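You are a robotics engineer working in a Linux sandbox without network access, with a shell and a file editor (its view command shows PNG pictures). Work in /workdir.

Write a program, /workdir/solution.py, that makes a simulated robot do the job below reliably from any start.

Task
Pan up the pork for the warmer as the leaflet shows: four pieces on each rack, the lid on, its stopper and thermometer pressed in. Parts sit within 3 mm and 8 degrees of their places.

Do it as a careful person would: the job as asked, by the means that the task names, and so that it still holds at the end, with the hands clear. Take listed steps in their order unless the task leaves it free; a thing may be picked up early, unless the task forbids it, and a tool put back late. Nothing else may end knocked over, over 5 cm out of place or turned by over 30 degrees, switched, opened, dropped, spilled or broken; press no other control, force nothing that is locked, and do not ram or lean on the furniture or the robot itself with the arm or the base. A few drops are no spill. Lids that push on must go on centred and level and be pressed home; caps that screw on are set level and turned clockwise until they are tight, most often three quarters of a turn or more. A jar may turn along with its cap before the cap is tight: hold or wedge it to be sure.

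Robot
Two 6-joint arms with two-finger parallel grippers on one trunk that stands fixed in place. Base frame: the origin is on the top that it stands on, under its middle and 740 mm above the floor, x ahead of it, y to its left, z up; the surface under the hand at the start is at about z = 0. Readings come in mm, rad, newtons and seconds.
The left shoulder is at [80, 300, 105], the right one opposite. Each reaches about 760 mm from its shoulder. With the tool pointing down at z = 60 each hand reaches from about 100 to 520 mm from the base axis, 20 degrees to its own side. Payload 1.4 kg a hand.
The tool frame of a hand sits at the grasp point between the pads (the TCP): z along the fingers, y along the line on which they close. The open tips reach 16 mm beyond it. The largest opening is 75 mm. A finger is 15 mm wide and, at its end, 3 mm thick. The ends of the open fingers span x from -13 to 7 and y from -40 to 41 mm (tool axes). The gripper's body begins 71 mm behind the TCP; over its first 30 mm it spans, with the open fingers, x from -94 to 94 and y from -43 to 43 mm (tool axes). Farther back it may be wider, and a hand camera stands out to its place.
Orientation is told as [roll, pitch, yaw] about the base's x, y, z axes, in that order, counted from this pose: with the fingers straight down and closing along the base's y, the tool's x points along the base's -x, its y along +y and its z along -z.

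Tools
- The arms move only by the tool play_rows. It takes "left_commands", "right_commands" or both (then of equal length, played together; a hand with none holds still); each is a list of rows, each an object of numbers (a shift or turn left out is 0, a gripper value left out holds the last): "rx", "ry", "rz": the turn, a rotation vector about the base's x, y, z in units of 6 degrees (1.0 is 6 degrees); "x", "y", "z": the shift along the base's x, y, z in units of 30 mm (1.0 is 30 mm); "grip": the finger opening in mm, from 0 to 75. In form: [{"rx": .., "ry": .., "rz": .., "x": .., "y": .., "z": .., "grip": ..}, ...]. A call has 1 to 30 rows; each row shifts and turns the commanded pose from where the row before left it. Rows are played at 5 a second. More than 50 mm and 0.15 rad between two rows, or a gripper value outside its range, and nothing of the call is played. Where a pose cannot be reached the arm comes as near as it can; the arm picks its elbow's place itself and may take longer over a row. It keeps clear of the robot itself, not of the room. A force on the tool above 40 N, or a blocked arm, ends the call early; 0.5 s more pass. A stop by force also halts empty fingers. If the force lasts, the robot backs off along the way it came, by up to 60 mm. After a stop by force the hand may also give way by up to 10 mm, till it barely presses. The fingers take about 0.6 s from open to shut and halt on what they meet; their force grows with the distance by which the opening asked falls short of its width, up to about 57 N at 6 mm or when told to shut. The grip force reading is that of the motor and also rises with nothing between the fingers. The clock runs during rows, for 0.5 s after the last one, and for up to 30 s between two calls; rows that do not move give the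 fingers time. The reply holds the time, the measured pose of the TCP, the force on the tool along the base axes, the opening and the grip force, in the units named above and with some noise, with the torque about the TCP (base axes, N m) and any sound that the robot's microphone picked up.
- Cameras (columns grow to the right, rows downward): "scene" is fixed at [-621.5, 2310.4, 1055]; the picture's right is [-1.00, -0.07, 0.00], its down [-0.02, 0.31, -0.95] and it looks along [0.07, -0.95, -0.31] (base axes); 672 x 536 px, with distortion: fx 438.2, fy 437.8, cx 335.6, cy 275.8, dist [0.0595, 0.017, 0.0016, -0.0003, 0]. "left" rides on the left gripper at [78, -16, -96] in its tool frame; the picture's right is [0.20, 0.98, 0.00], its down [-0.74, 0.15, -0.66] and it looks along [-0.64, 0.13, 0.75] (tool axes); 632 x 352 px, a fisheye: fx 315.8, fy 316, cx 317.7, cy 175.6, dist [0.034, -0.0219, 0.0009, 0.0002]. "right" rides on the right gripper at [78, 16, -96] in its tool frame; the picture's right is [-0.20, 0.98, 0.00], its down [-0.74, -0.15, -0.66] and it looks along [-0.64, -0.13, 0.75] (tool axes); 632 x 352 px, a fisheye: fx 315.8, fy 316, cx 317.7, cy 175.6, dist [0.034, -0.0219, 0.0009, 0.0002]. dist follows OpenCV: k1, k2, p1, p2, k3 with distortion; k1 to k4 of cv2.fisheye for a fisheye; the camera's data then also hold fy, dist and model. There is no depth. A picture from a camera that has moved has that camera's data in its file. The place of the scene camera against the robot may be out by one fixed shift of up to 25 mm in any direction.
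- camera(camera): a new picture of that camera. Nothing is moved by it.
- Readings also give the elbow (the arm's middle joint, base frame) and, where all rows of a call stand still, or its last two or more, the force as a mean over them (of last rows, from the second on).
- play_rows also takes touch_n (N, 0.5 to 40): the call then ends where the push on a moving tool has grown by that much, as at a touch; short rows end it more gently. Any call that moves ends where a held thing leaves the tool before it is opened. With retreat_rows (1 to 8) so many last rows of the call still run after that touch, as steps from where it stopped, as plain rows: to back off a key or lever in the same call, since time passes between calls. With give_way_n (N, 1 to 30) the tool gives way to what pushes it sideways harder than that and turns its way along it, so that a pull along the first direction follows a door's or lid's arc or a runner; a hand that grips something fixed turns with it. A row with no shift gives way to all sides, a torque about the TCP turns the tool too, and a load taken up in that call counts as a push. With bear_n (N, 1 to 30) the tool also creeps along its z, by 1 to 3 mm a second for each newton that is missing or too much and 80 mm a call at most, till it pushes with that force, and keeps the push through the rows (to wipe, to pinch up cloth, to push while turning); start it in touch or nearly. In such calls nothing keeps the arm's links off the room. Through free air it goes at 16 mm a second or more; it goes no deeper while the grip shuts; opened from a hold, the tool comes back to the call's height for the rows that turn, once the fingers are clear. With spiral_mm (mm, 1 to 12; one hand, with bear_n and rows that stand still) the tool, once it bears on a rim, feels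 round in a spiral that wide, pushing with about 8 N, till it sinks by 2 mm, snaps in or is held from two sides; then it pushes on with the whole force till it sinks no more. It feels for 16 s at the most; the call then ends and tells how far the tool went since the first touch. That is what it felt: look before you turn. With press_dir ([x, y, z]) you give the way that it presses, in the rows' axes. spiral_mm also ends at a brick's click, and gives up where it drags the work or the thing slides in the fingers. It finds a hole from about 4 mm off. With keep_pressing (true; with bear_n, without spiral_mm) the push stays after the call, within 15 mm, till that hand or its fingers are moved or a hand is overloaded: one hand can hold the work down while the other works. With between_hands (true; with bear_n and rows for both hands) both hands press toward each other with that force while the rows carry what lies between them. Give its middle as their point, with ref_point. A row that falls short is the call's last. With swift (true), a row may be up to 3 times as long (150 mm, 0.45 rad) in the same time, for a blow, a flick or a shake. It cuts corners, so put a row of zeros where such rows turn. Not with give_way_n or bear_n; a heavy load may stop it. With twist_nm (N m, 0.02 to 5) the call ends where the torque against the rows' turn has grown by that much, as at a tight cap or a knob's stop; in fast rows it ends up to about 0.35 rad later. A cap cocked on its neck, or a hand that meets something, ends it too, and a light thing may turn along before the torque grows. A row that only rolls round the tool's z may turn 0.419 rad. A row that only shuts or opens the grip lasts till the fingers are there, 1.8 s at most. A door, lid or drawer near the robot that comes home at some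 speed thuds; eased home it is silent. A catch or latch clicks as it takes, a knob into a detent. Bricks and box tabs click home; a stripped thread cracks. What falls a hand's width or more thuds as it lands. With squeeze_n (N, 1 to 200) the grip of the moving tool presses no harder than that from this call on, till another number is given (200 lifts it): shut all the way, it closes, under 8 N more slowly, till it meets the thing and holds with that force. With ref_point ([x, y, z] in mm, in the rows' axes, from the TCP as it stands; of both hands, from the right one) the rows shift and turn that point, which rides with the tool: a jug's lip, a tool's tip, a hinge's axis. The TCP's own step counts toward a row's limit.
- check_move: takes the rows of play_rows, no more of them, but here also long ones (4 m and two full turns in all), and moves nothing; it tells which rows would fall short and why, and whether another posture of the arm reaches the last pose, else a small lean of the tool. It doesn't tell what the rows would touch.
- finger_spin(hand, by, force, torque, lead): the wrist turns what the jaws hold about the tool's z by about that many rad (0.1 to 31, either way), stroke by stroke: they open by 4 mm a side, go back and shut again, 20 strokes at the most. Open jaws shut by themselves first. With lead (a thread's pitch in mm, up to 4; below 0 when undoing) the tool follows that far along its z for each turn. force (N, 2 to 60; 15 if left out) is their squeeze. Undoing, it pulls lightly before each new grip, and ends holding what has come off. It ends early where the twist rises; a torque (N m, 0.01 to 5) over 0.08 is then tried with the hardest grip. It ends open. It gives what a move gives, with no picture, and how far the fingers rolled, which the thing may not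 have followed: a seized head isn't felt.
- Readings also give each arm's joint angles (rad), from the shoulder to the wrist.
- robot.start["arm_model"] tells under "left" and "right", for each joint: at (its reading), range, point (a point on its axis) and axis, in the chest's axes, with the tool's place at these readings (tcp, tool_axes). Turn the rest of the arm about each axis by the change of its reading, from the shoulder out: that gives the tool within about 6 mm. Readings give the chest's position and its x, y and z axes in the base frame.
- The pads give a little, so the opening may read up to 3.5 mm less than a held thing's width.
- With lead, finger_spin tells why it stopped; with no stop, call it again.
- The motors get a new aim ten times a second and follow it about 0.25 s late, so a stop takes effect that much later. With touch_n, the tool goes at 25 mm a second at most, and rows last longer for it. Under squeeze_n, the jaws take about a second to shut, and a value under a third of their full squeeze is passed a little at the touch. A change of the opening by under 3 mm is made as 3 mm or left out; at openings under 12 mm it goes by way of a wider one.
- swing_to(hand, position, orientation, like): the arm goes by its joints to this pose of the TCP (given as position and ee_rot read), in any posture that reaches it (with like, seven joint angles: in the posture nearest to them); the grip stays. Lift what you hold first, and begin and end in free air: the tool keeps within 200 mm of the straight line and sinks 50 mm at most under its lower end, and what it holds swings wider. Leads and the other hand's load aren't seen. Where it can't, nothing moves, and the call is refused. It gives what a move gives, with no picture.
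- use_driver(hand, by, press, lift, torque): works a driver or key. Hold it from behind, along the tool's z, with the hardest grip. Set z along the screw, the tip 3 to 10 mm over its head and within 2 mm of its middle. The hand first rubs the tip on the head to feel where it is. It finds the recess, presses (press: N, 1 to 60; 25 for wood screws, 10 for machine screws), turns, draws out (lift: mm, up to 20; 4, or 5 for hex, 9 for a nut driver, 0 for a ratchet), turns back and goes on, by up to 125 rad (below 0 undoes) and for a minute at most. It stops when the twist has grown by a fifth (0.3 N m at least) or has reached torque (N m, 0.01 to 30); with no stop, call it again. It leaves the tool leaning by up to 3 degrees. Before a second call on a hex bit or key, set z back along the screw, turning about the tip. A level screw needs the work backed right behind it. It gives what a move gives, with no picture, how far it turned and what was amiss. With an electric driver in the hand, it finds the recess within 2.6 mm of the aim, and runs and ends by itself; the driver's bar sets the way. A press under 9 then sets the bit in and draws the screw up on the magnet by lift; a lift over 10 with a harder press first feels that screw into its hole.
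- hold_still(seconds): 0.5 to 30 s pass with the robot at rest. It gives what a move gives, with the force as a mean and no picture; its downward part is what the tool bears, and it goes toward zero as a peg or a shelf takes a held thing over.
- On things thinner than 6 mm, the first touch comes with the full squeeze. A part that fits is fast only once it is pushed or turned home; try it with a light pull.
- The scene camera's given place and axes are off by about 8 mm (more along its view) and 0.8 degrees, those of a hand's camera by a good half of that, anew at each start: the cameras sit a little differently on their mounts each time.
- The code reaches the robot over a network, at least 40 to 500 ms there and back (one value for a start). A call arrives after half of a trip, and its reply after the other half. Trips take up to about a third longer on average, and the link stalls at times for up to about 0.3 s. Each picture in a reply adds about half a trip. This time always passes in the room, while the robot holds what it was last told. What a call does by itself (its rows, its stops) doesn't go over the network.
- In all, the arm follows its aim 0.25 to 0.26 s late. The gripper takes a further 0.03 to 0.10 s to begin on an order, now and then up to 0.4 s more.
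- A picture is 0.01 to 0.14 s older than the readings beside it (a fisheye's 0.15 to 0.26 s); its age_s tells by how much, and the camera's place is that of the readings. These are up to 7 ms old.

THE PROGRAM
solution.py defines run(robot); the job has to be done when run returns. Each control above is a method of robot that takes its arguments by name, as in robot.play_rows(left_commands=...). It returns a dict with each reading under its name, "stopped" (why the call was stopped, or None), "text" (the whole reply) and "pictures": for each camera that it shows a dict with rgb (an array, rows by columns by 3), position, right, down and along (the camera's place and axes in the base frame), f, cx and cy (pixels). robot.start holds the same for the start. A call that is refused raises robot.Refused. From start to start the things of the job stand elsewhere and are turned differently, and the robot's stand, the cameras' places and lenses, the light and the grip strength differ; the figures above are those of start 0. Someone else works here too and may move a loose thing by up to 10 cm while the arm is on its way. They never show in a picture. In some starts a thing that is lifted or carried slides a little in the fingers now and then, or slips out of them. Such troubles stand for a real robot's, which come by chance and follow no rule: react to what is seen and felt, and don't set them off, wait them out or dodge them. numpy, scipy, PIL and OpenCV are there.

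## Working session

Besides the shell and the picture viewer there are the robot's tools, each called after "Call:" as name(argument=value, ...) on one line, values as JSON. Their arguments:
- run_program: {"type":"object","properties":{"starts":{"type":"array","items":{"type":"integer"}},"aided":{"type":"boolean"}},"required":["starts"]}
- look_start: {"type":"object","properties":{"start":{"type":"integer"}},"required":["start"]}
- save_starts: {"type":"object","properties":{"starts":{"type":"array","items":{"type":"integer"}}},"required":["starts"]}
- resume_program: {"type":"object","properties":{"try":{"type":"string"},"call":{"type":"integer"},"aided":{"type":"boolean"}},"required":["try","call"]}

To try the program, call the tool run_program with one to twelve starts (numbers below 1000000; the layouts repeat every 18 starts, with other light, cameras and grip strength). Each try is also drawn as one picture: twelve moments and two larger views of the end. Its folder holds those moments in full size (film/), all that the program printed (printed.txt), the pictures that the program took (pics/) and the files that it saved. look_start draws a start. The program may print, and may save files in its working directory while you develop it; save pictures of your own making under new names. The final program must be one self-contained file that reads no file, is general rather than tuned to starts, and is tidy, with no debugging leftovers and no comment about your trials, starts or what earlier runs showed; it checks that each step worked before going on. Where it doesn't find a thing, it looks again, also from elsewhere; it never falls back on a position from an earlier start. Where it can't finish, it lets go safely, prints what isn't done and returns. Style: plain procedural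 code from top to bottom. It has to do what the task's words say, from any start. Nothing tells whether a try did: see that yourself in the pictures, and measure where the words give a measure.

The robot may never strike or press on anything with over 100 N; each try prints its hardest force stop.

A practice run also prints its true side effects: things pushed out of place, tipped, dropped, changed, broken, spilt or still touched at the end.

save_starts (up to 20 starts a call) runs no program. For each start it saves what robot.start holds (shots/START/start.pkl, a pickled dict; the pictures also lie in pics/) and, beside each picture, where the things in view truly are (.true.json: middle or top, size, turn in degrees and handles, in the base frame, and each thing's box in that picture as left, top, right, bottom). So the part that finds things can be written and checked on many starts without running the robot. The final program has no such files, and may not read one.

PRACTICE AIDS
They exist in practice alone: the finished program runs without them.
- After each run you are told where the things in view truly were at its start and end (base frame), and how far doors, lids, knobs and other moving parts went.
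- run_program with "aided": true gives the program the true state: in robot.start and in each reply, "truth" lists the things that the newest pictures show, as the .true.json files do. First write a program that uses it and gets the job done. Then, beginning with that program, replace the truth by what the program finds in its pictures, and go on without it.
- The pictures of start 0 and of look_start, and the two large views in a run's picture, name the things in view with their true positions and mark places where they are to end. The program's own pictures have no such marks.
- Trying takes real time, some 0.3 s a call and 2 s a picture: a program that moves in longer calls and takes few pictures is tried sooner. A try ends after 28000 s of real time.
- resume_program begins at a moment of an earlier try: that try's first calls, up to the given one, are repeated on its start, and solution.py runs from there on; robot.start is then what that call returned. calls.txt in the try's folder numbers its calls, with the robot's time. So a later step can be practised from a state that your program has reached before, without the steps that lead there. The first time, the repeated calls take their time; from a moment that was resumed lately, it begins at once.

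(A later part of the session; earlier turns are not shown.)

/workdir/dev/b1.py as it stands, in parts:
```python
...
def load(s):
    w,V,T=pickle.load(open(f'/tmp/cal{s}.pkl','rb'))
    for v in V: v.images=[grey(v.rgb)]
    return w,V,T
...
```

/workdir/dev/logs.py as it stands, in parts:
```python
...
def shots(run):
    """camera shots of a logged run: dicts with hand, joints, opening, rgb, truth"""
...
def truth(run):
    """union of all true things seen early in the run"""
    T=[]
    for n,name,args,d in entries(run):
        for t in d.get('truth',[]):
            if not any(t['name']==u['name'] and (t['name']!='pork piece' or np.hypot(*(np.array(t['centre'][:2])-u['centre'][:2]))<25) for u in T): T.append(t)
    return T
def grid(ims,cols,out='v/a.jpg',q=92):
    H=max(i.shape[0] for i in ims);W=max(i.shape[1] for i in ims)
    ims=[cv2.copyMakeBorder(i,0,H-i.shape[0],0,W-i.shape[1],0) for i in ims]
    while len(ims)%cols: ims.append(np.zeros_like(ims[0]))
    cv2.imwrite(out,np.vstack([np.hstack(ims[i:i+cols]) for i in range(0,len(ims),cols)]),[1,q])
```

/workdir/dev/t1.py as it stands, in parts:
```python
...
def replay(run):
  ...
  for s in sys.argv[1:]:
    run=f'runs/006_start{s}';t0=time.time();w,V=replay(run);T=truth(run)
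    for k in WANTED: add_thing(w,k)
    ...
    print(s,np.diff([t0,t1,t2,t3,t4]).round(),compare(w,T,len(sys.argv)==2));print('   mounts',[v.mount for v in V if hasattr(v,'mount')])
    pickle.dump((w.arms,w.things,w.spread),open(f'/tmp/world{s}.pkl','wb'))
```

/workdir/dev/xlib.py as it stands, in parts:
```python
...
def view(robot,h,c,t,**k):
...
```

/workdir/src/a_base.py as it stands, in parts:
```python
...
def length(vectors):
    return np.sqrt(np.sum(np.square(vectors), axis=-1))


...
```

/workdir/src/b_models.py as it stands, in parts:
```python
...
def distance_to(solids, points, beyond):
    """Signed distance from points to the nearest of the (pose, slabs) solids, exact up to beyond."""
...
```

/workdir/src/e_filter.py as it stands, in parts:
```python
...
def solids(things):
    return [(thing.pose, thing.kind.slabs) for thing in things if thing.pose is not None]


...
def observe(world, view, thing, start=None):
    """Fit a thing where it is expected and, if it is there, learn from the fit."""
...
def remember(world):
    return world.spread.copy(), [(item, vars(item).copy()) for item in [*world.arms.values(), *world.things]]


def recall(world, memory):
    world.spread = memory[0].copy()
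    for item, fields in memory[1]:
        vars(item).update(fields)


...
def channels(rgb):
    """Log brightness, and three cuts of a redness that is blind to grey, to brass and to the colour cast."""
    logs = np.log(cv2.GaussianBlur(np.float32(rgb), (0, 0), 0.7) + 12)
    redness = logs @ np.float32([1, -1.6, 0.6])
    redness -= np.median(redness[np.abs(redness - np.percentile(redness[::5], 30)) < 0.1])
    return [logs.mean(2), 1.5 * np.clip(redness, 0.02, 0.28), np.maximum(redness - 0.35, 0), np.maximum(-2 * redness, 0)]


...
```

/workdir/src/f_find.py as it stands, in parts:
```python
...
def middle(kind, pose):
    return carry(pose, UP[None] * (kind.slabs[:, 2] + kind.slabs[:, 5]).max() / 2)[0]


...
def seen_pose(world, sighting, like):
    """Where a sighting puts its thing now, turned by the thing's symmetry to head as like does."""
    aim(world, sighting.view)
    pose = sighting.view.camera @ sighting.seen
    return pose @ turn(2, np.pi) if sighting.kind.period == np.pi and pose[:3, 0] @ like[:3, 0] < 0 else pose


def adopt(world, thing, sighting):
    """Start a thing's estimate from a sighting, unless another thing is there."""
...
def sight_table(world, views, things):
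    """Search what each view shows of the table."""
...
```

View /workdir/v/a.jpg

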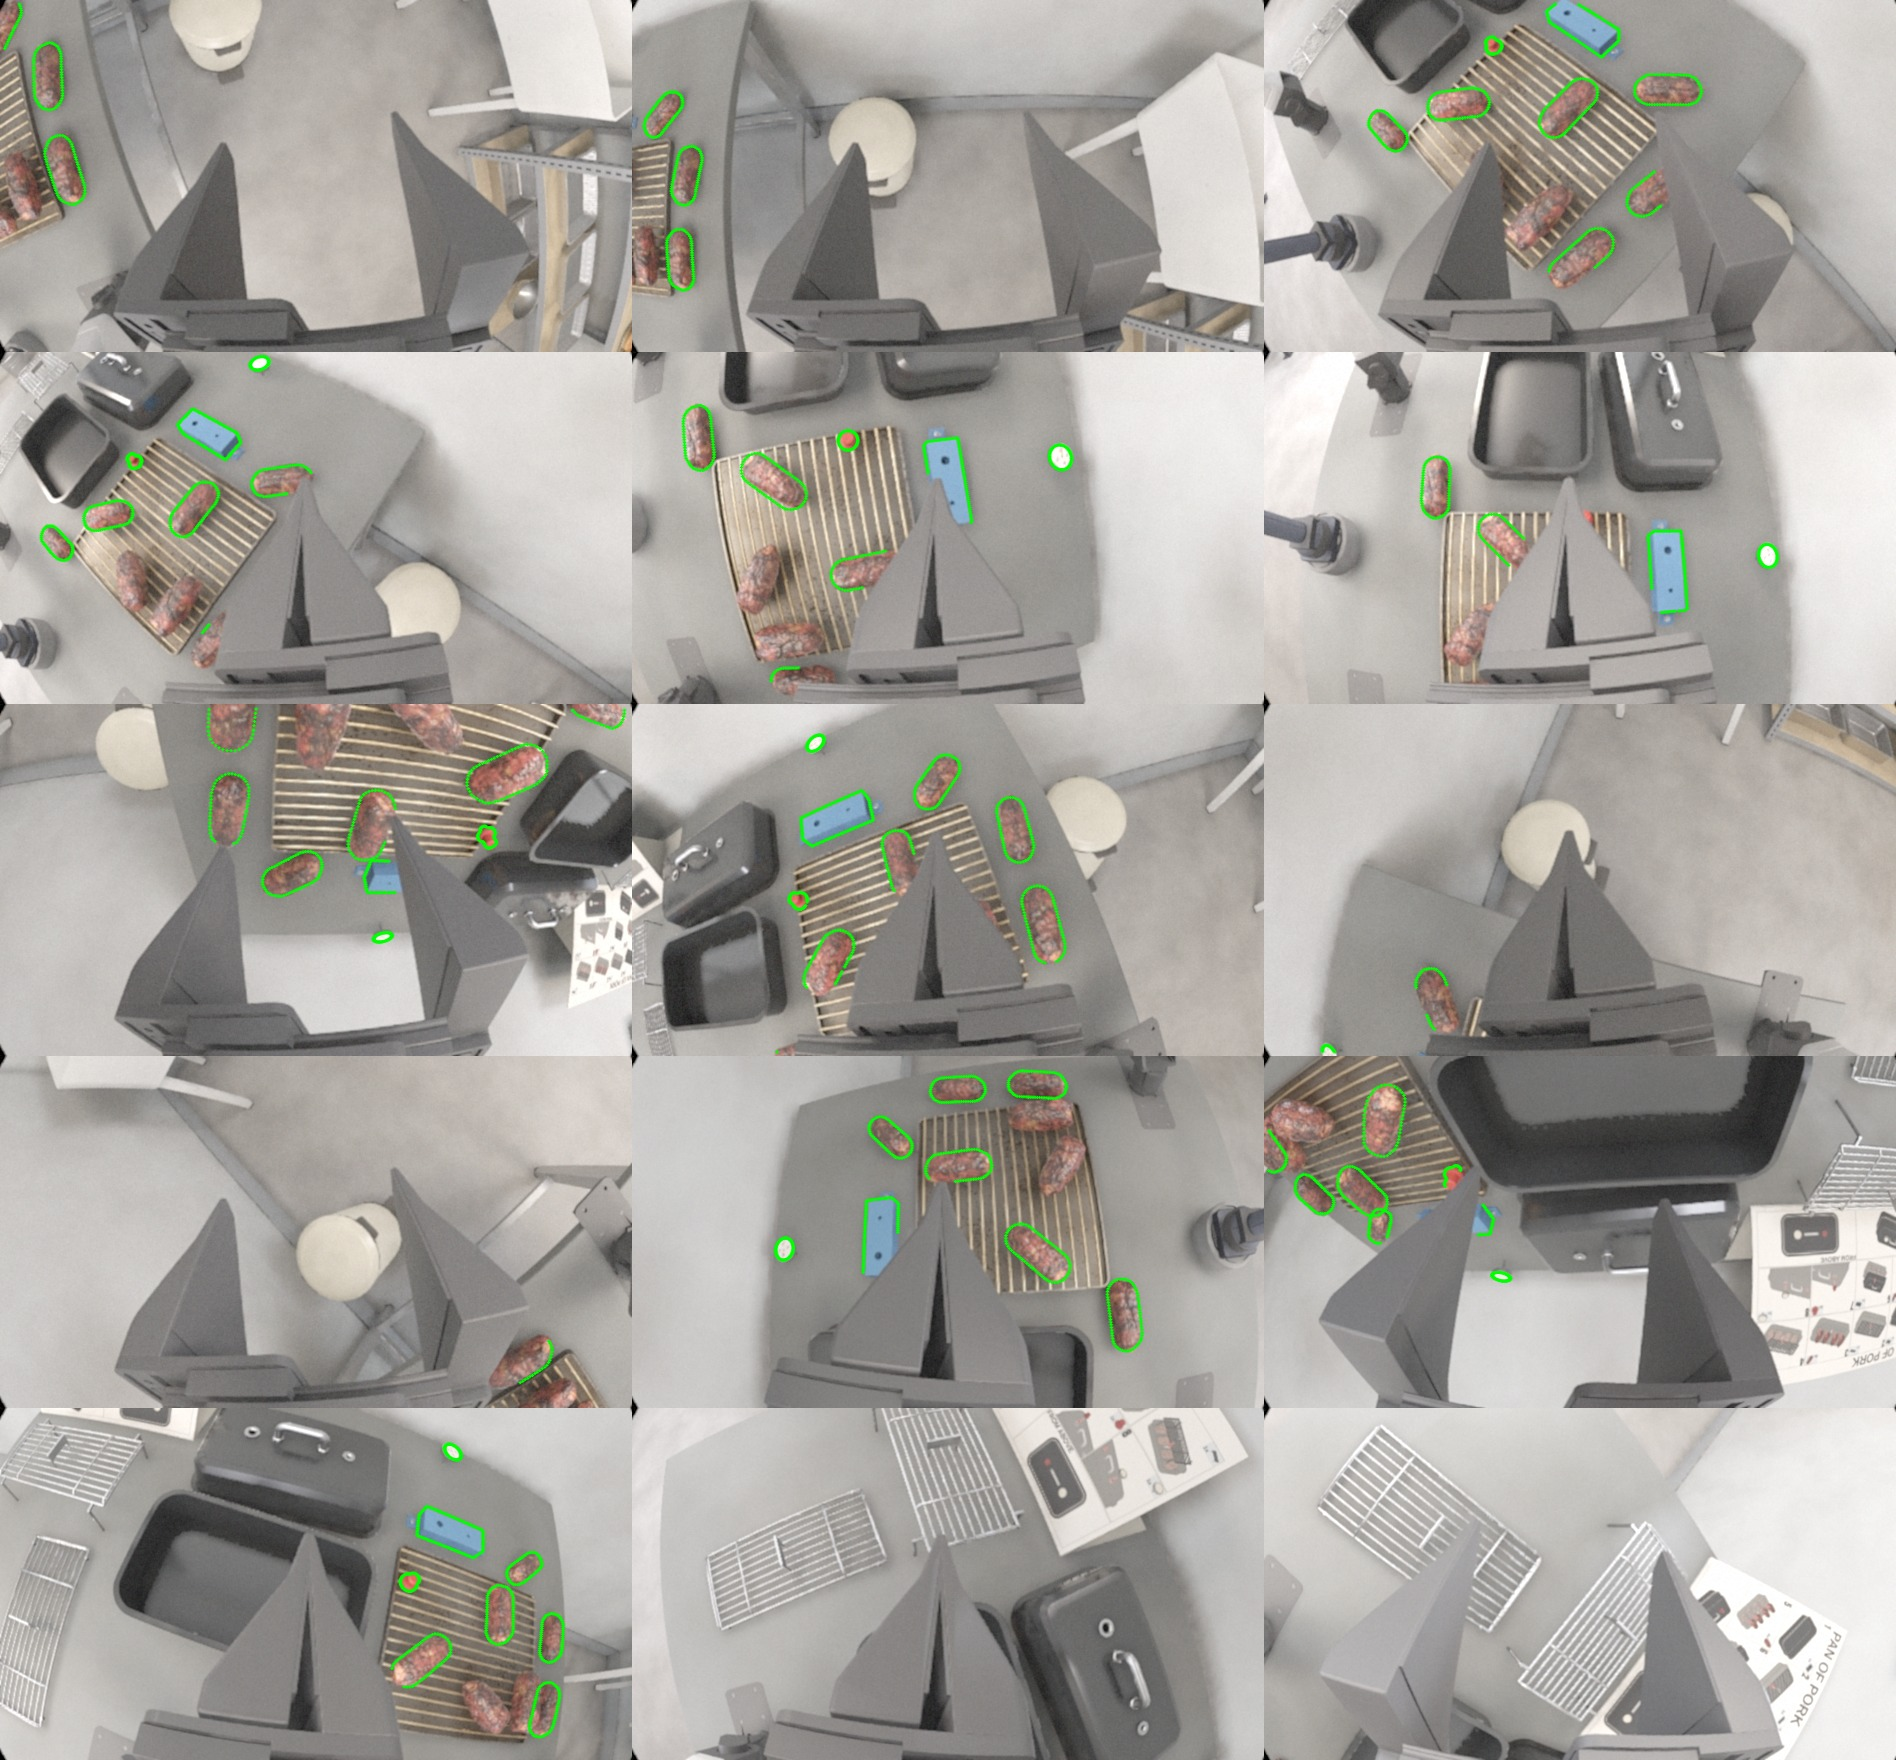

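```bash
cd /workdir; cat > dev/t3.py <<'E'
from t1 import *
s=sys.argv[1]
run=f'runs/006_start{s}';w,V=replay(run);T=truth(run)
arms,things,w.spread=pickle.load(open(f'/tmp/world{s}.pkl','rb'))
for h in arms: vars(w.arms[h]).update(vars(arms[h]))
K={k.name:k for k in WANTED}
for t in things: t.kind=K[t.kind.name]
w.things=things
for t in things:
    if t.pose is None:
        for c in sight_table(w,V,[t]):
            if c.kind is not t.kind: continue
            m=remember(w);p=seen_pose(w,c,c.rest)
            if distance_to(solids(things),middle(t.kind,p)[None],0)[0]<0: continue
            ok=adopt(w,t,c);print(t.kind.name,V.index(c.view) if 0 else c.view.n,p[:3,3],round(c.quality,2),ok,end=' ')
            if ok:
                o=sorted(V,key=lambda v:length(v.camera[:3,3]-t.pose[:3,3]))
                fs=[(v.n,observe(w,v,t)) for v in o];print([(n,round(float(f.share),2),round(float(f.score),2),round(f.surprise)) for n,f in fs if f.share>0],end='')
            print();recall(w,m)
E
export OMP_NUM_THREADS=1; python3 dev/t3.py 3; python3 dev/t3.py 0; python3 dev/t3.py 14; python3 dev/t3.py 7
```

```text
pork 13 [ 256.31 -123.11   16.77] 0.48 True [(22, 0.52, 0.12, 2), (19, 0.25, 0.52, 3), (53, 1.0, 0.29, 2), (16, 1.0, 0.42, 4), (47, 1.0, 0.36, 2), (50, 1.0, 0.35, 1), (56, 0.9, 0.33, 1), (13, 1.0, 0.46, 1), (41, 1.0, 0.25, 1), (4, 0.33, 0.46, 2), (44, 1.0, 0.37, 1)]
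pork 16 [ 260.25 -122.41   18.49] 0.44 True [(22, 0.48, 0.22, 1), (19, 0.25, 0.62, 0), (16, 1.0, 0.44, 0), (53, 1.0, 0.28, 3), (47, 1.0, 0.4, 3), (50, 1.0, 0.33, 4), (56, 0.9, 0.32, 7), (13, 1.0, 0.45, 4), (41, 1.0, 0.29, 3), (4, 0.32, 0.47, 3), (44, 1.0, 0.37, 7)]
pork 50 [ 282.02 -193.26   41.52] 0.42 True [(22, 0.52, 0.29, 6), (10, 0.88, 0.35, 8), (16, 0.74, 0.42, 9), (13, 1.0, 0.33, 7), (50, 0.88, 0.48, 3), (31, 0.48, 0.39, 7), (53, 0.59, 0.4, 6), (4, 0.92, 0.37, 5), (56, 0.68, 0.47, 2), (41, 0.66, 0.48, 2), (7, 0.69, 0.45, 3), (44, 0.66, 0.39, 2)]
pork 16 [ 277.4  -210.65   12.21] 0.35 True [(22, 0.54, 0.24, 1), (10, 0.88, 0.35, 3), (16, 0.7, 0.43, 0), (13, 1.0, 0.33, 1), (31, 0.49, 0.41, 3), (50, 1.0, 0.39, 3), (4, 0.94, 0.38, 2), (53, 0.6, 0.39, 3), (56, 0.67, 0.47, 4), (41, 0.66, 0.47, 2), (7, 0.7, 0.46, 1), (44, 0.66, 0.39, 1)]
pork 13 [ 256.09 -123.48   16.97] 0.49 True [(22, 0.51, 0.18, 1), (19, 0.25, 0.52, 3), (53, 1.0, 0.3, 3), (16, 1.0, 0.41, 4), (47, 1.0, 0.36, 2), (50, 1.0, 0.35, 1), (56, 0.9, 0.33, 1), (13, 1.0, 0.46, 1), (41, 1.0, 0.26, 1), (4, 0.33, 0.42, 3), (44, 1.0, 0.38, 1)]
pork 16 [ 259.69 -122.66   17.42] 0.44 True [(22, 0.48, 0.21, 1), (19, 0.25, 0.62, 0), (16, 1.0, 0.44, 1), (53, 1.0, 0.28, 3), (47, 1.0, 0.4, 3), (50, 1.0, 0.34, 4), (56, 0.9, 0.3, 6), (13, 1.0, 0.45, 3), (41, 1.0, 0.29, 2), (4, 0.32, 0.47, 4), (44, 1.0, 0.37, 6)]
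pork 50 [ 281.69 -193.46   41.38] 0.41 True [(22, 0.55, 0.3, 6), (10, 0.88, 0.34, 9), (16, 0.74, 0.41, 9), (13, 1.0, 0.32, 7), (50, 1.0, 0.42, 3), (31, 0.48, 0.39, 7), (53, 0.59, 0.4, 6), (4, 0.92, 0.38, 6), (56, 0.69, 0.46, 2), (41, 0.66, 0.47, 2), (7, 0.7, 0.43, 3), (44, 0.66, 0.39, 2)]
pork 16 [ 283.48 -202.03   39.71] 0.35 True [(22, 0.55, 0.28, 3), (10, 0.88, 0.36, 5), (16, 0.75, 0.43, 3), (13, 1.0, 0.33, 6), (31, 0.5, 0.45, 5), (50, 1.0, 0.38, 5), (53, 0.59, 0.37, 7), (4, 0.94, 0.38, 2), (56, 0.69, 0.44, 4), (41, 0.64, 0.47, 3), (7, 0.69, 0.47, 1), (44, 0.66, 0.4, 2)]
holder 47 [521.17 -31.1   -6.15] 0.57 True [(16, 0.67, 0.56, 2), (47, 0.92, 0.6, 5), (19, 0.92, 0.48, 3), (50, 0.91, 0.57, 6), (22, 0.31, 0.03, 3), (10, 0.61, 0.45, 3), (25, 0.89, 0.31, 6), (53, 0.32, 0.56, 1), (41, 0.28, 0.43, 0), (56, 0.83, 0.47, 13), (13, 0.9, 0.48, 12), (44, 0.81, 0.54, 9), (7, 0.36, 0.51, 9)]
holder 50 [522.66 -31.96  -7.43] 0.54 True [(16, 0.67, 0.56, 2), (47, 0.92, 0.6, 5), (19, 0.92, 0.47, 3), (50, 0.91, 0.57, 6), (22, 0.28, 0.23, 4), (10, 0.61, 0.46, 3), (25, 0.89, 0.31, 6), (53, 0.32, 0.55, 1), (41, 0.28, 0.43, 0), (56, 0.83, 0.47, 13), (13, 0.9, 0.48, 12), (44, 0.81, 0.54, 9), (7, 0.36, 0.51, 9)]
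holder 44 [521.59 -42.58 -11.52] 0.5 True [(16, 0.67, 0.57, 3), (47, 0.93, 0.6, 6), (19, 0.92, 0.48, 4), (50, 0.91, 0.57, 6), (22, 0.31, 0.09, 2), (10, 0.61, 0.46, 3), (25, 0.89, 0.31, 6), (53, 0.32, 0.56, 1), (41, 0.28, 0.44, 1), (56, 0.83, 0.47, 12), (13, 0.9, 0.48, 12), (44, 0.81, 0.55, 9), (7, 0.32, 0.47, 7)]
holder 19 [521.53 -28.86  -3.43] 0.46 True [(16, 0.67, 0.56, 3), (47, 0.93, 0.6, 6), (19, 0.92, 0.48, 3), (50, 0.91, 0.57, 6), (22, 0.28, 0.2, 4), (10, 0.61, 0.46, 3), (25, 0.89, 0.3, 6), (53, 0.32, 0.55, 1), (41, 0.28, 0.42, 0), (56, 0.84, 0.46, 13), (13, 0.91, 0.48, 13), (44, 0.81, 0.55, 9), (7, 0.36, 0.52, 9)]
holder 16 [519.8  -28.82  -2.18] 0.46 True [(16, 0.67, 0.56, 1), (47, 0.93, 0.6, 7), (19, 0.92, 0.47, 4), (50, 0.91, 0.57, 6), (22, 0.28, 0.22, 4), (10, 0.61, 0.46, 2), (25, 0.89, 0.3, 6), (53, 0.32, 0.55, 1), (41, 0.28, 0.44, 0), (56, 0.83, 0.48, 13), (13, 0.91, 0.48, 12), (44, 0.82, 0.53, 9), (7, 0.36, 0.51, 8)]
holder 13 [522.9  -18.55 -13.92] 0.45 True [(16, 0.67, 0.56, 1), (47, 0.93, 0.6, 7), (19, 0.92, 0.48, 4), (50, 0.91, 0.57, 6), (22, 0.28, 0.21, 4), (10, 0.61, 0.46, 2), (25, 0.89, 0.31, 6), (53, 0.32, 0.55, 1), (41, 0.28, 0.43, 0), (56, 0.83, 0.47, 13), (13, 0.91, 0.48, 12), (44, 0.82, 0.53, 9), (7, 0.36, 0.51, 9)]
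holder 56 [528.79 -40.22 -13.07] 0.43 True [(16, 0.67, 0.55, 6), (47, 0.93, 0.6, 5), (19, 0.92, 0.47, 3), (50, 0.91, 0.56, 5), (22, 0.28, 0.2, 5), (10, 0.61, 0.46, 3), (25, 0.89, 0.31, 6), (53, 0.32, 0.56, 1), (41, 0.28, 0.44, 0), (56, 0.83, 0.47, 12), (13, 0.9, 0.48, 13), (44, 0.81, 0.54, 9), (7, 0.36, 0.51, 9)]
holder 10 [521.3  -24.1   -2.45] 0.37 True [(16, 0.67, 0.56, 4), (47, 0.93, 0.6, 7), (19, 0.92, 0.48, 3), (50, 0.91, 0.57, 6), (22, 0.28, 0.21, 3), (10, 0.61, 0.46, 2), (25, 0.89, 0.3, 7), (53, 0.32, 0.55, 1), (41, 0.28, 0.43, 0), (56, 0.83, 0.47, 13), (13, 0.91, 0.48, 12), (44, 0.81, 0.53, 9), (7, 0.31, 0.47, 6)]
pork 13 [385.98 -35.04  46.81] 0.56 True [(16, 1.0, 0.33, 10), (47, 1.0, 0.37, 10), (22, 0.63, 0.42, 5), (19, 0.4, 0.42, 5), (50, 0.27, 0.47, 4), (53, 1.0, 0.48, 3), (25, 1.0, 0.33, 3), (10, 1.0, 0.4, 6), (56, 1.0, 0.38, 4), (41, 1.0, 0.44, 3), (13, 1.0, 0.52, 5), (44, 1.0, 0.49, 3)]
pork 44 [386.72 -11.82  12.65] 0.54 True [(16, 1.0, 0.34, 5), (47, 1.0, 0.34, 7), (22, 0.66, 0.39, 5), (19, 0.39, 0.5, 1), (50, 0.26, 0.49, 1), (53, 1.0, 0.4, 7), (25, 1.0, 0.28, 11), (10, 1.0, 0.34, 10), (56, 1.0, 0.4, 5), (41, 1.0, 0.45, 1), (13, 1.0, 0.48, 10), (44, 1.0, 0.51, 1)]
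pork 53 [373.77   7.98  29.81] 0.52 True [(16, 1.0, 0.33, 7), (47, 1.0, 0.35, 9), (19, 0.38, 0.36, 6), (22, 0.68, 0.37, 4), (50, 0.27, 0.53, 6), (53, 1.0, 0.5, 3), (25, 1.0, 0.32, 3), (10, 1.0, 0.37, 5), (56, 1.0, 0.33, 4), (41, 1.0, 0.42, 2), (44, 1.0, 0.49, 2), (13, 1.0, 0.49, 5)]
pork 44 [385.81  -4.74  19.66] 0.52 True [(16, 1.0, 0.33, 5), (47, 1.0, 0.34, 7), (22, 0.66, 0.4, 5), (19, 0.39, 0.52, 0), (50, 0.26, 0.5, 1), (53, 1.0, 0.4, 7), (25, 1.0, 0.28, 11), (10, 1.0, 0.34, 9), (56, 1.0, 0.4, 5), (41, 1.0, 0.45, 1), (13, 1.0, 0.48, 10), (44, 1.0, 0.52, 1)]
pork 53 [378.19   2.88  25.83] 0.46 True [(16, 1.0, 0.34, 5), (47, 1.0, 0.35, 7), (19, 0.4, 0.4, 4), (22, 0.66, 0.41, 1), (50, 0.27, 0.53, 1), (53, 1.0, 0.5, 3), (25, 1.0, 0.32, 3), (10, 1.0, 0.38, 5), (56, 1.0, 0.37, 6), (41, 1.0, 0.42, 3), (13, 1.0, 0.5, 5), (44, 1.0, 0.49, 2)]
pork 10 [381.8  -31.08  48.33] 0.46 True [(16, 1.0, 0.36, 12), (47, 1.0, 0.37, 12), (22, 0.64, 0.4, 6), (19, 0.41, 0.43, 7), (50, 0.27, 0.45, 5), (53, 1.0, 0.47, 3), (25, 1.0, 0.32, 4), (10, 1.0, 0.4, 6), (56, 1.0, 0.38, 4), (41, 1.0, 0.45, 3), (13, 1.0, 0.53, 4), (44, 1.0, 0.49, 3)]
pork 41 [385.59   1.95  29.78] 0.46 True [(16, 1.0, 0.32, 2), (47, 1.0, 0.35, 4), (19, 0.41, 0.41, 1), (22, 0.66, 0.39, 5), (50, 0.26, 0.54, 0), (53, 1.0, 0.42, 4), (25, 1.0, 0.29, 7), (10, 1.0, 0.34, 7), (56, 1.0, 0.38, 4), (41, 1.0, 0.44, 0), (13, 1.0, 0.48, 7), (44, 1.0, 0.51, 1)]
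pork 41 [386.53  -1.48  26.38] 0.45 True [(16, 1.0, 0.33, 2), (47, 1.0, 0.35, 4), (19, 0.41, 0.44, 1), (22, 0.66, 0.4, 5), (50, 0.27, 0.54, 0), (53, 1.0, 0.41, 4), (25, 1.0, 0.29, 7), (10, 1.0, 0.36, 7), (56, 1.0, 0.39, 4), (41, 1.0, 0.44, 1), (13, 1.0, 0.47, 7), (44, 1.0, 0.51, 1)]
pork 56 [385.83  -6.87  26.23] 0.42 True [(16, 1.0, 0.36, 2), (47, 1.0, 0.37, 3), (22, 0.66, 0.39, 4), (19, 0.41, 0.4, 1), (50, 0.28, 0.49, 1), (53, 1.0, 0.4, 5), (25, 1.0, 0.29, 6), (10, 1.0, 0.36, 7), (56, 1.0, 0.41, 3), (41, 1.0, 0.46, 1), (13, 1.0, 0.49, 8), (44, 1.0, 0.51, 2)]
pork 28 [ 476.28 -271.14    3.48] 0.41 True [(10, 0.52, 0.0, 2), (28, 0.54, 0.52, 1), (25, 0.52, 0.0, 0), (50, 0.37, -0.0, 0), (7, 0.53, 0.01, 1), (53, 0.5, 0.04, 2), (56, 0.5, -0.02, 0), (44, 0.55, 0.0, 0)]
pork 19 [389.09  -6.53  18.13] 0.26 False 
holder 47 [495.01 -97.13  -5.09] 0.66 True [(16, 0.49, 0.72, 2), (22, 0.6, 0.27, 32), (47, 0.86, 0.72, 2), (50, 0.86, 0.68, 12), (10, 0.92, 0.56, 25), (25, 0.94, 0.4, 17), (53, 0.82, 0.46, 21), (13, 0.94, 0.55, 14), (56, 0.83, 0.54, 14), (41, 0.55, 0.45, 5), (44, 0.89, 0.49, 10)]
holder 50 [ 497.99 -100.78  -13.09] 0.62 True [(16, 0.49, 0.72, 3), (22, 0.61, 0.28, 32), (47, 0.86, 0.72, 2), (50, 0.86, 0.68, 12), (10, 0.92, 0.56, 26), (25, 0.93, 0.4, 17), (53, 0.82, 0.46, 20), (13, 0.94, 0.55, 14), (56, 0.83, 0.54, 14), (41, 0.55, 0.44, 5), (44, 0.89, 0.49, 10)]
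holder 13 [497.9  -86.07 -15.31] 0.52 True [(16, 0.48, 0.74, 3), (22, 0.6, 0.27, 30), (47, 0.85, 0.72, 2), (50, 0.84, 0.68, 12), (10, 0.92, 0.55, 24), (25, 0.93, 0.4, 16), (53, 0.82, 0.46, 21), (13, 0.95, 0.54, 13), (56, 0.83, 0.54, 14), (41, 0.55, 0.45, 5), (44, 0.85, 0.53, 8)]
holder 47 [ 495.03 -112.76   -4.51] 0.51 True [(16, 0.47, 0.68, 11), (22, 0.61, 0.28, 37), (47, 0.87, 0.62, 4), (10, 0.93, 0.55, 36), (50, 0.83, 0.7, 26), (25, 0.94, 0.39, 22), (53, 0.81, 0.48, 21), (13, 0.92, 0.55, 19), (56, 0.83, 0.56, 16), (41, 0.53, 0.49, 6), (44, 0.89, 0.5, 13)]
holder 16 [493.94 -96.72  -4.5 ] 0.51 True [(16, 0.49, 0.73, 2), (22, 0.61, 0.28, 32), (47, 0.85, 0.72, 2), (50, 0.85, 0.68, 12), (10, 0.92, 0.56, 25), (25, 0.93, 0.4, 17), (53, 0.82, 0.46, 21), (13, 0.94, 0.55, 14), (56, 0.83, 0.54, 14), (41, 0.55, 0.46, 5), (44, 0.89, 0.49, 10)]
holder 56 [ 505.48 -107.9   -18.68] 0.5 True [(16, 0.49, 0.72, 4), (22, 0.61, 0.29, 32), (47, 0.85, 0.72, 2), (50, 0.85, 0.67, 12), (10, 0.92, 0.56, 25), (25, 0.93, 0.4, 17), (53, 0.82, 0.46, 20), (13, 0.94, 0.55, 14), (56, 0.83, 0.54, 14), (41, 0.55, 0.45, 5), (44, 0.89, 0.49, 11)]
holder 56 [ 505.25 -107.6   -18.35] 0.5 True [(16, 0.49, 0.72, 4), (22, 0.61, 0.29, 32), (47, 0.85, 0.72, 2), (50, 0.85, 0.67, 12), (10, 0.92, 0.56, 25), (25, 0.93, 0.4, 17), (53, 0.83, 0.46, 21), (13, 0.94, 0.55, 14), (56, 0.83, 0.54, 14), (41, 0.55, 0.45, 5), (44, 0.89, 0.49, 10)]
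holder 13 [497.79 -80.03 -13.26] 0.47 True [(16, 0.5, 0.67, 3), (22, 0.61, 0.25, 37), (47, 0.84, 0.71, 8), (50, 0.84, 0.67, 14), (10, 0.92, 0.56, 22), (25, 0.93, 0.4, 17), (53, 0.83, 0.45, 22), (13, 0.95, 0.55, 13), (56, 0.83, 0.53, 15), (41, 0.55, 0.44, 6), (44, 0.89, 0.49, 9)]
holder 53 [ 507.97 -109.13  -10.65] 0.46 True [(16, 0.49, 0.72, 8), (22, 0.61, 0.3, 32), (47, 0.85, 0.72, 2), (50, 0.85, 0.67, 12), (10, 0.92, 0.56, 26), (25, 0.93, 0.4, 17), (53, 0.83, 0.47, 21), (13, 0.95, 0.54, 14), (56, 0.83, 0.54, 14), (41, 0.54, 0.46, 6), (44, 0.83, 0.57, 8)]
holder 44 [493.66 -94.31  -4.81] 0.44 True [(16, 0.49, 0.73, 8), (22, 0.6, 0.25, 32), (47, 0.86, 0.71, 3), (50, 0.85, 0.68, 13), (10, 0.92, 0.55, 24), (25, 0.93, 0.4, 16), (53, 0.82, 0.46, 21), (13, 0.95, 0.54, 13), (56, 0.83, 0.54, 15), (41, 0.55, 0.45, 5), (44, 0.86, 0.53, 6)]
holder 44 [493.59 -93.72  -4.5 ] 0.44 True [(16, 0.49, 0.73, 5), (22, 0.6, 0.25, 31), (47, 0.86, 0.71, 3), (50, 0.85, 0.68, 13), (10, 0.92, 0.55, 25), (25, 0.93, 0.4, 17), (53, 0.83, 0.46, 22), (13, 0.94, 0.55, 13), (56, 0.83, 0.54, 15), (41, 0.55, 0.45, 5), (44, 0.86, 0.53, 6)]
holder 16 [494.09 -79.35  -4.52] 0.43 True [(16, 0.5, 0.68, 2), (22, 0.6, 0.27, 34), (47, 0.85, 0.71, 6), (50, 0.85, 0.68, 13), (10, 0.92, 0.56, 24), (25, 0.94, 0.39, 17), (53, 0.83, 0.45, 21), (13, 0.94, 0.56, 13), (56, 0.83, 0.53, 15), (41, 0.55, 0.45, 5), (44, 0.89, 0.49, 9)]
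holder 41 [ 495.9  -104.65   -8.54] 0.34 True [(16, 0.49, 0.72, 3), (22, 0.62, 0.28, 32), (47, 0.85, 0.72, 3), (50, 0.85, 0.68, 12), (10, 0.92, 0.56, 25), (25, 0.94, 0.39, 17), (53, 0.82, 0.46, 21), (13, 0.95, 0.54, 14), (56, 0.83, 0.54, 14), (41, 0.55, 0.45, 5), (44, 0.89, 0.49, 10)]
pork 13 [304.81 -42.67  44.92] 0.55 True [(22, 1.0, 0.39, 3), (53, 0.69, 0.37, 11), (16, 1.0, 0.3, 8), (19, 1.0, 0.36, 6), (25, 0.59, 0.43, 4), (47, 1.0, 0.4, 8), (50, 1.0, 0.39, 0), (56, 0.48, 0.41, 1), (10, 1.0, 0.43, 3), (41, 1.0, 0.42, 2), (13, 1.0, 0.49, 4), (44, 0.84, 0.44, 5)]
pork 44 [303.76 -10.88  27.47] 0.49 True [(22, 1.0, 0.4, 13), (53, 0.81, 0.37, 3), (16, 1.0, 0.32, 2), (19, 1.0, 0.33, 4), (50, 1.0, 0.31, 5), (47, 1.0, 0.34, 5), (25, 0.6, 0.39, 1), (56, 0.48, 0.36, 1), (10, 1.0, 0.39, 3), (41, 1.0, 0.43, 3), (13, 1.0, 0.44, 3), (44, 0.88, 0.44, 1)]
pork 22 [291.37 -30.32  29.84] 0.48 True [(22, 1.0, 0.51, 1), (53, 0.84, 0.31, 23), (19, 1.0, 0.23, 23), (16, 1.0, 0.25, 22), (25, 0.58, 0.46, 5), (50, 1.0, 0.26, 26), (47, 1.0, 0.29, 27), (56, 0.47, 0.15, 4), (10, 1.0, 0.37, 6), (41, 1.0, 0.42, 30), (13, 1.0, 0.32, 5), (44, 0.91, 0.43, 18)]
pork 47 [310.54 -18.91  33.1 ] 0.46 True [(22, 1.0, 0.39, 14), (53, 0.75, 0.31, 6), (16, 1.0, 0.41, 5), (19, 1.0, 0.35, 6), (47, 1.0, 0.49, 3), (50, 1.0, 0.43, 4), (25, 0.59, 0.21, 10), (56, 0.48, 0.37, 5), (10, 1.0, 0.36, 32), (41, 0.98, 0.4, 9), (13, 1.0, 0.42, 33), (44, 0.83, 0.38, 18)]
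pork 10 [300.58 -31.71  35.9 ] 0.45 True [(22, 1.0, 0.39, 2), (53, 0.72, 0.38, 9), (16, 1.0, 0.32, 6), (19, 1.0, 0.35, 4), (47, 1.0, 0.4, 8), (50, 1.0, 0.39, 4), (25, 0.59, 0.43, 1), (56, 0.46, 0.36, 6), (10, 1.0, 0.44, 2), (41, 1.0, 0.41, 13), (13, 1.0, 0.52, 4), (44, 0.86, 0.44, 7)]
pork 50 [306.59 -18.5   27.77] 0.43 True [(22, 1.0, 0.38, 22), (53, 0.73, 0.34, 8), (16, 1.0, 0.42, 5), (19, 1.0, 0.36, 4), (47, 1.0, 0.49, 5), (50, 1.0, 0.44, 3), (25, 0.59, 0.2, 9), (56, 0.46, 0.35, 4), (10, 1.0, 0.36, 36), (41, 1.0, 0.38, 10), (13, 1.0, 0.43, 38), (44, 0.82, 0.35, 19)]
pork 41 [301.32 -13.22  27.47] 0.43 True [(22, 1.0, 0.39, 2), (53, 0.69, 0.39, 1), (16, 1.0, 0.35, 2), (19, 1.0, 0.34, 1), (50, 1.0, 0.36, 2), (47, 1.0, 0.42, 5), (25, 0.58, 0.39, 5), (56, 0.45, 0.39, 1), (10, 1.0, 0.39, 8), (41, 1.0, 0.44, 1), (13, 1.0, 0.45, 10), (44, 0.84, 0.44, 3)]
pork 25 [302.16 -21.04  18.29] 0.33 True [(22, 1.0, 0.38, 2), (53, 0.71, 0.38, 3), (16, 1.0, 0.32, 2), (19, 1.0, 0.36, 1), (50, 1.0, 0.39, 1), (47, 1.0, 0.38, 5), (25, 0.59, 0.45, 0), (56, 0.48, 0.41, 4), (10, 1.0, 0.42, 3), (41, 1.0, 0.42, 2), (13, 1.0, 0.49, 4), (44, 0.83, 0.44, 4)]
pork 41 [ 326.33 -142.78   13.32] 0.32 False 
pork 56 [299.45 -14.48  25.66] 0.29 True [(53, 0.72, 0.41, 0), (22, 1.0, 0.39, 4), (16, 1.0, 0.32, 3), (19, 1.0, 0.34, 4), (50, 1.0, 0.34, 4), (47, 1.0, 0.37, 6), (25, 0.62, 0.37, 3), (56, 0.47, 0.45, 2), (10, 1.0, 0.39, 7), (41, 1.0, 0.44, 2), (13, 1.0, 0.46, 7), (44, 0.86, 0.48, 1)]
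holder 47 [543.93 -32.66  -4.88] 0.7 True [(16, 0.49, 0.58, 4), (47, 1.0, 0.7, 5), (19, 0.46, 0.4, 2), (50, 1.0, 0.68, 8), (22, 0.51, 0.1, 14), (53, 0.3, 0.49, 2), (10, 0.86, 0.41, 10), (25, 1.0, 0.38, 19), (56, 1.0, 0.38, 13), (41, 0.49, 0.7, 5), (13, 1.0, 0.56, 10), (44, 0.82, 0.66, 9)]
holder 50 [547.2  -34.92 -10.72] 0.67 True [(16, 0.49, 0.57, 5), (47, 1.0, 0.7, 5), (19, 0.46, 0.38, 2), (50, 1.0, 0.68, 8), (22, 0.51, 0.1, 14), (53, 0.29, 0.47, 2), (10, 0.86, 0.41, 11), (25, 1.0, 0.38, 21), (56, 1.0, 0.39, 13), (41, 0.49, 0.7, 5), (13, 1.0, 0.56, 10), (44, 0.81, 0.66, 10)]
holder 44 [546.34 -42.32 -13.54] 0.58 True [(16, 0.49, 0.57, 3), (47, 1.0, 0.7, 6), (19, 0.45, 0.46, 3), (50, 1.0, 0.68, 8), (22, 0.51, 0.1, 14), (53, 0.29, 0.47, 2), (10, 0.86, 0.42, 12), (25, 1.0, 0.39, 21), (56, 1.0, 0.38, 12), (41, 0.49, 0.7, 4), (13, 1.0, 0.56, 11), (44, 0.82, 0.65, 9)]
holder 44 [546.15 -41.58 -12.99] 0.58 True [(16, 0.49, 0.58, 3), (47, 1.0, 0.7, 6), (19, 0.46, 0.41, 2), (50, 1.0, 0.67, 8), (22, 0.51, 0.1, 13), (53, 0.29, 0.47, 2), (10, 0.86, 0.41, 11), (25, 1.0, 0.38, 20), (56, 1.0, 0.38, 13), (41, 0.49, 0.71, 5), (13, 1.0, 0.56, 10), (44, 0.82, 0.65, 9)]
holder 13 [547.13 -19.2  -12.21] 0.57 True [(47, 1.0, 0.7, 7), (16, 0.48, 0.58, 3), (19, 0.47, 0.4, 2), (50, 1.0, 0.68, 9), (22, 0.51, 0.1, 14), (53, 0.29, 0.46, 2), (10, 0.86, 0.42, 10), (25, 1.0, 0.38, 20), (56, 1.0, 0.38, 13), (41, 0.49, 0.7, 6), (13, 1.0, 0.56, 9), (44, 0.82, 0.64, 9)]
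holder 13 [547.08 -19.32 -12.08] 0.57 True [(47, 1.0, 0.7, 7), (16, 0.48, 0.58, 3), (19, 0.47, 0.4, 2), (50, 1.0, 0.68, 9), (22, 0.51, 0.1, 14), (53, 0.3, 0.49, 2), (10, 0.86, 0.41, 14), (25, 1.0, 0.38, 19), (56, 1.0, 0.38, 13), (41, 0.49, 0.7, 6), (13, 1.0, 0.56, 9), (44, 0.82, 0.65, 9)]
holder 41 [542.62 -37.64  -0.54] 0.49 True [(16, 0.48, 0.55, 7), (47, 1.0, 0.7, 6), (19, 0.46, 0.47, 2), (50, 1.0, 0.68, 8), (22, 0.51, 0.1, 15), (10, 0.86, 0.41, 12), (53, 0.29, 0.48, 2), (25, 1.0, 0.38, 22), (56, 1.0, 0.39, 12), (41, 0.49, 0.71, 3), (13, 1.0, 0.56, 11), (44, 0.82, 0.65, 9)]
holder 10 [552.66 -14.64 -18.63] 0.47 True [(47, 1.0, 0.7, 15), (16, 0.49, 0.59, 4), (19, 0.46, 0.42, 2), (50, 1.0, 0.67, 9), (22, 0.51, 0.1, 13), (53, 0.29, 0.45, 1), (10, 0.86, 0.42, 17), (25, 1.0, 0.37, 19), (56, 1.0, 0.39, 14), (41, 0.49, 0.69, 8), (13, 1.0, 0.56, 8), (44, 0.82, 0.64, 10)]
holder 47 [544.1   -4.71  -6.85] 0.45 True [(47, 0.81, 0.49, 3), (16, 0.45, 0.47, 3), (50, 0.81, 0.43, 6), (19, 0.43, 0.37, 1), (22, 0.38, 0.25, 9), (53, 0.22, 0.33, 1), (10, 0.75, 0.38, 24), (41, 0.32, 0.54, 1), (56, 0.74, 0.3, 15), (25, 0.87, 0.25, 17), (13, 0.82, 0.46, 9), (44, 0.73, 0.45, 36)]
holder 16 [543.76 -29.67  -6.46] 0.41 True [(16, 0.49, 0.59, 3), (47, 1.0, 0.7, 6), (19, 0.46, 0.38, 1), (50, 1.0, 0.67, 9), (22, 0.51, 0.11, 14), (53, 0.3, 0.49, 2), (10, 0.86, 0.41, 10), (25, 1.0, 0.38, 19), (56, 1.0, 0.38, 13), (41, 0.49, 0.7, 6), (13, 1.0, 0.56, 10), (44, 0.82, 0.65, 9)]
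holder 41 [542.94 -28.44  -1.42] 0.36 True [(16, 0.48, 0.55, 7), (47, 1.0, 0.7, 6), (19, 0.45, 0.45, 2), (50, 1.0, 0.68, 8), (22, 0.51, 0.11, 15), (10, 0.86, 0.41, 12), (53, 0.29, 0.48, 2), (25, 1.0, 0.37, 21), (56, 1.0, 0.38, 12), (41, 0.49, 0.71, 3), (13, 1.0, 0.56, 11), (44, 0.81, 0.67, 9)]
```

```bash
cd /workdir; cat > dev/t4.py <<'E'
from t1 import *
ims=[]
for s,n in ((3,16),(0,16),(14,16),(7,22)):
    v=[v for v in shots(f'runs/006_start{s}') if v['n']==n][0];rgb=v['rgb']
    logs = np.log(cv2.GaussianBlur(np.float32(rgb), (0, 0), 0.7) + 12)
    red = logs @ np.float32([1, -1.6, 0.6]);red -= np.median(red[np.abs(red - np.percentile(red[::5], 30)) < 0.1])
    g=lambda a:cv2.cvtColor(np.uint8(np.clip(a,0,1)*255),cv2.COLOR_GRAY2BGR)
    ims+=[rgb[...,::-1],g(red*2+.3),g(channels(rgb)[1]/.42)]
grid(ims,3)
E
python3 dev/t4.py
```

```text
(no output)
```

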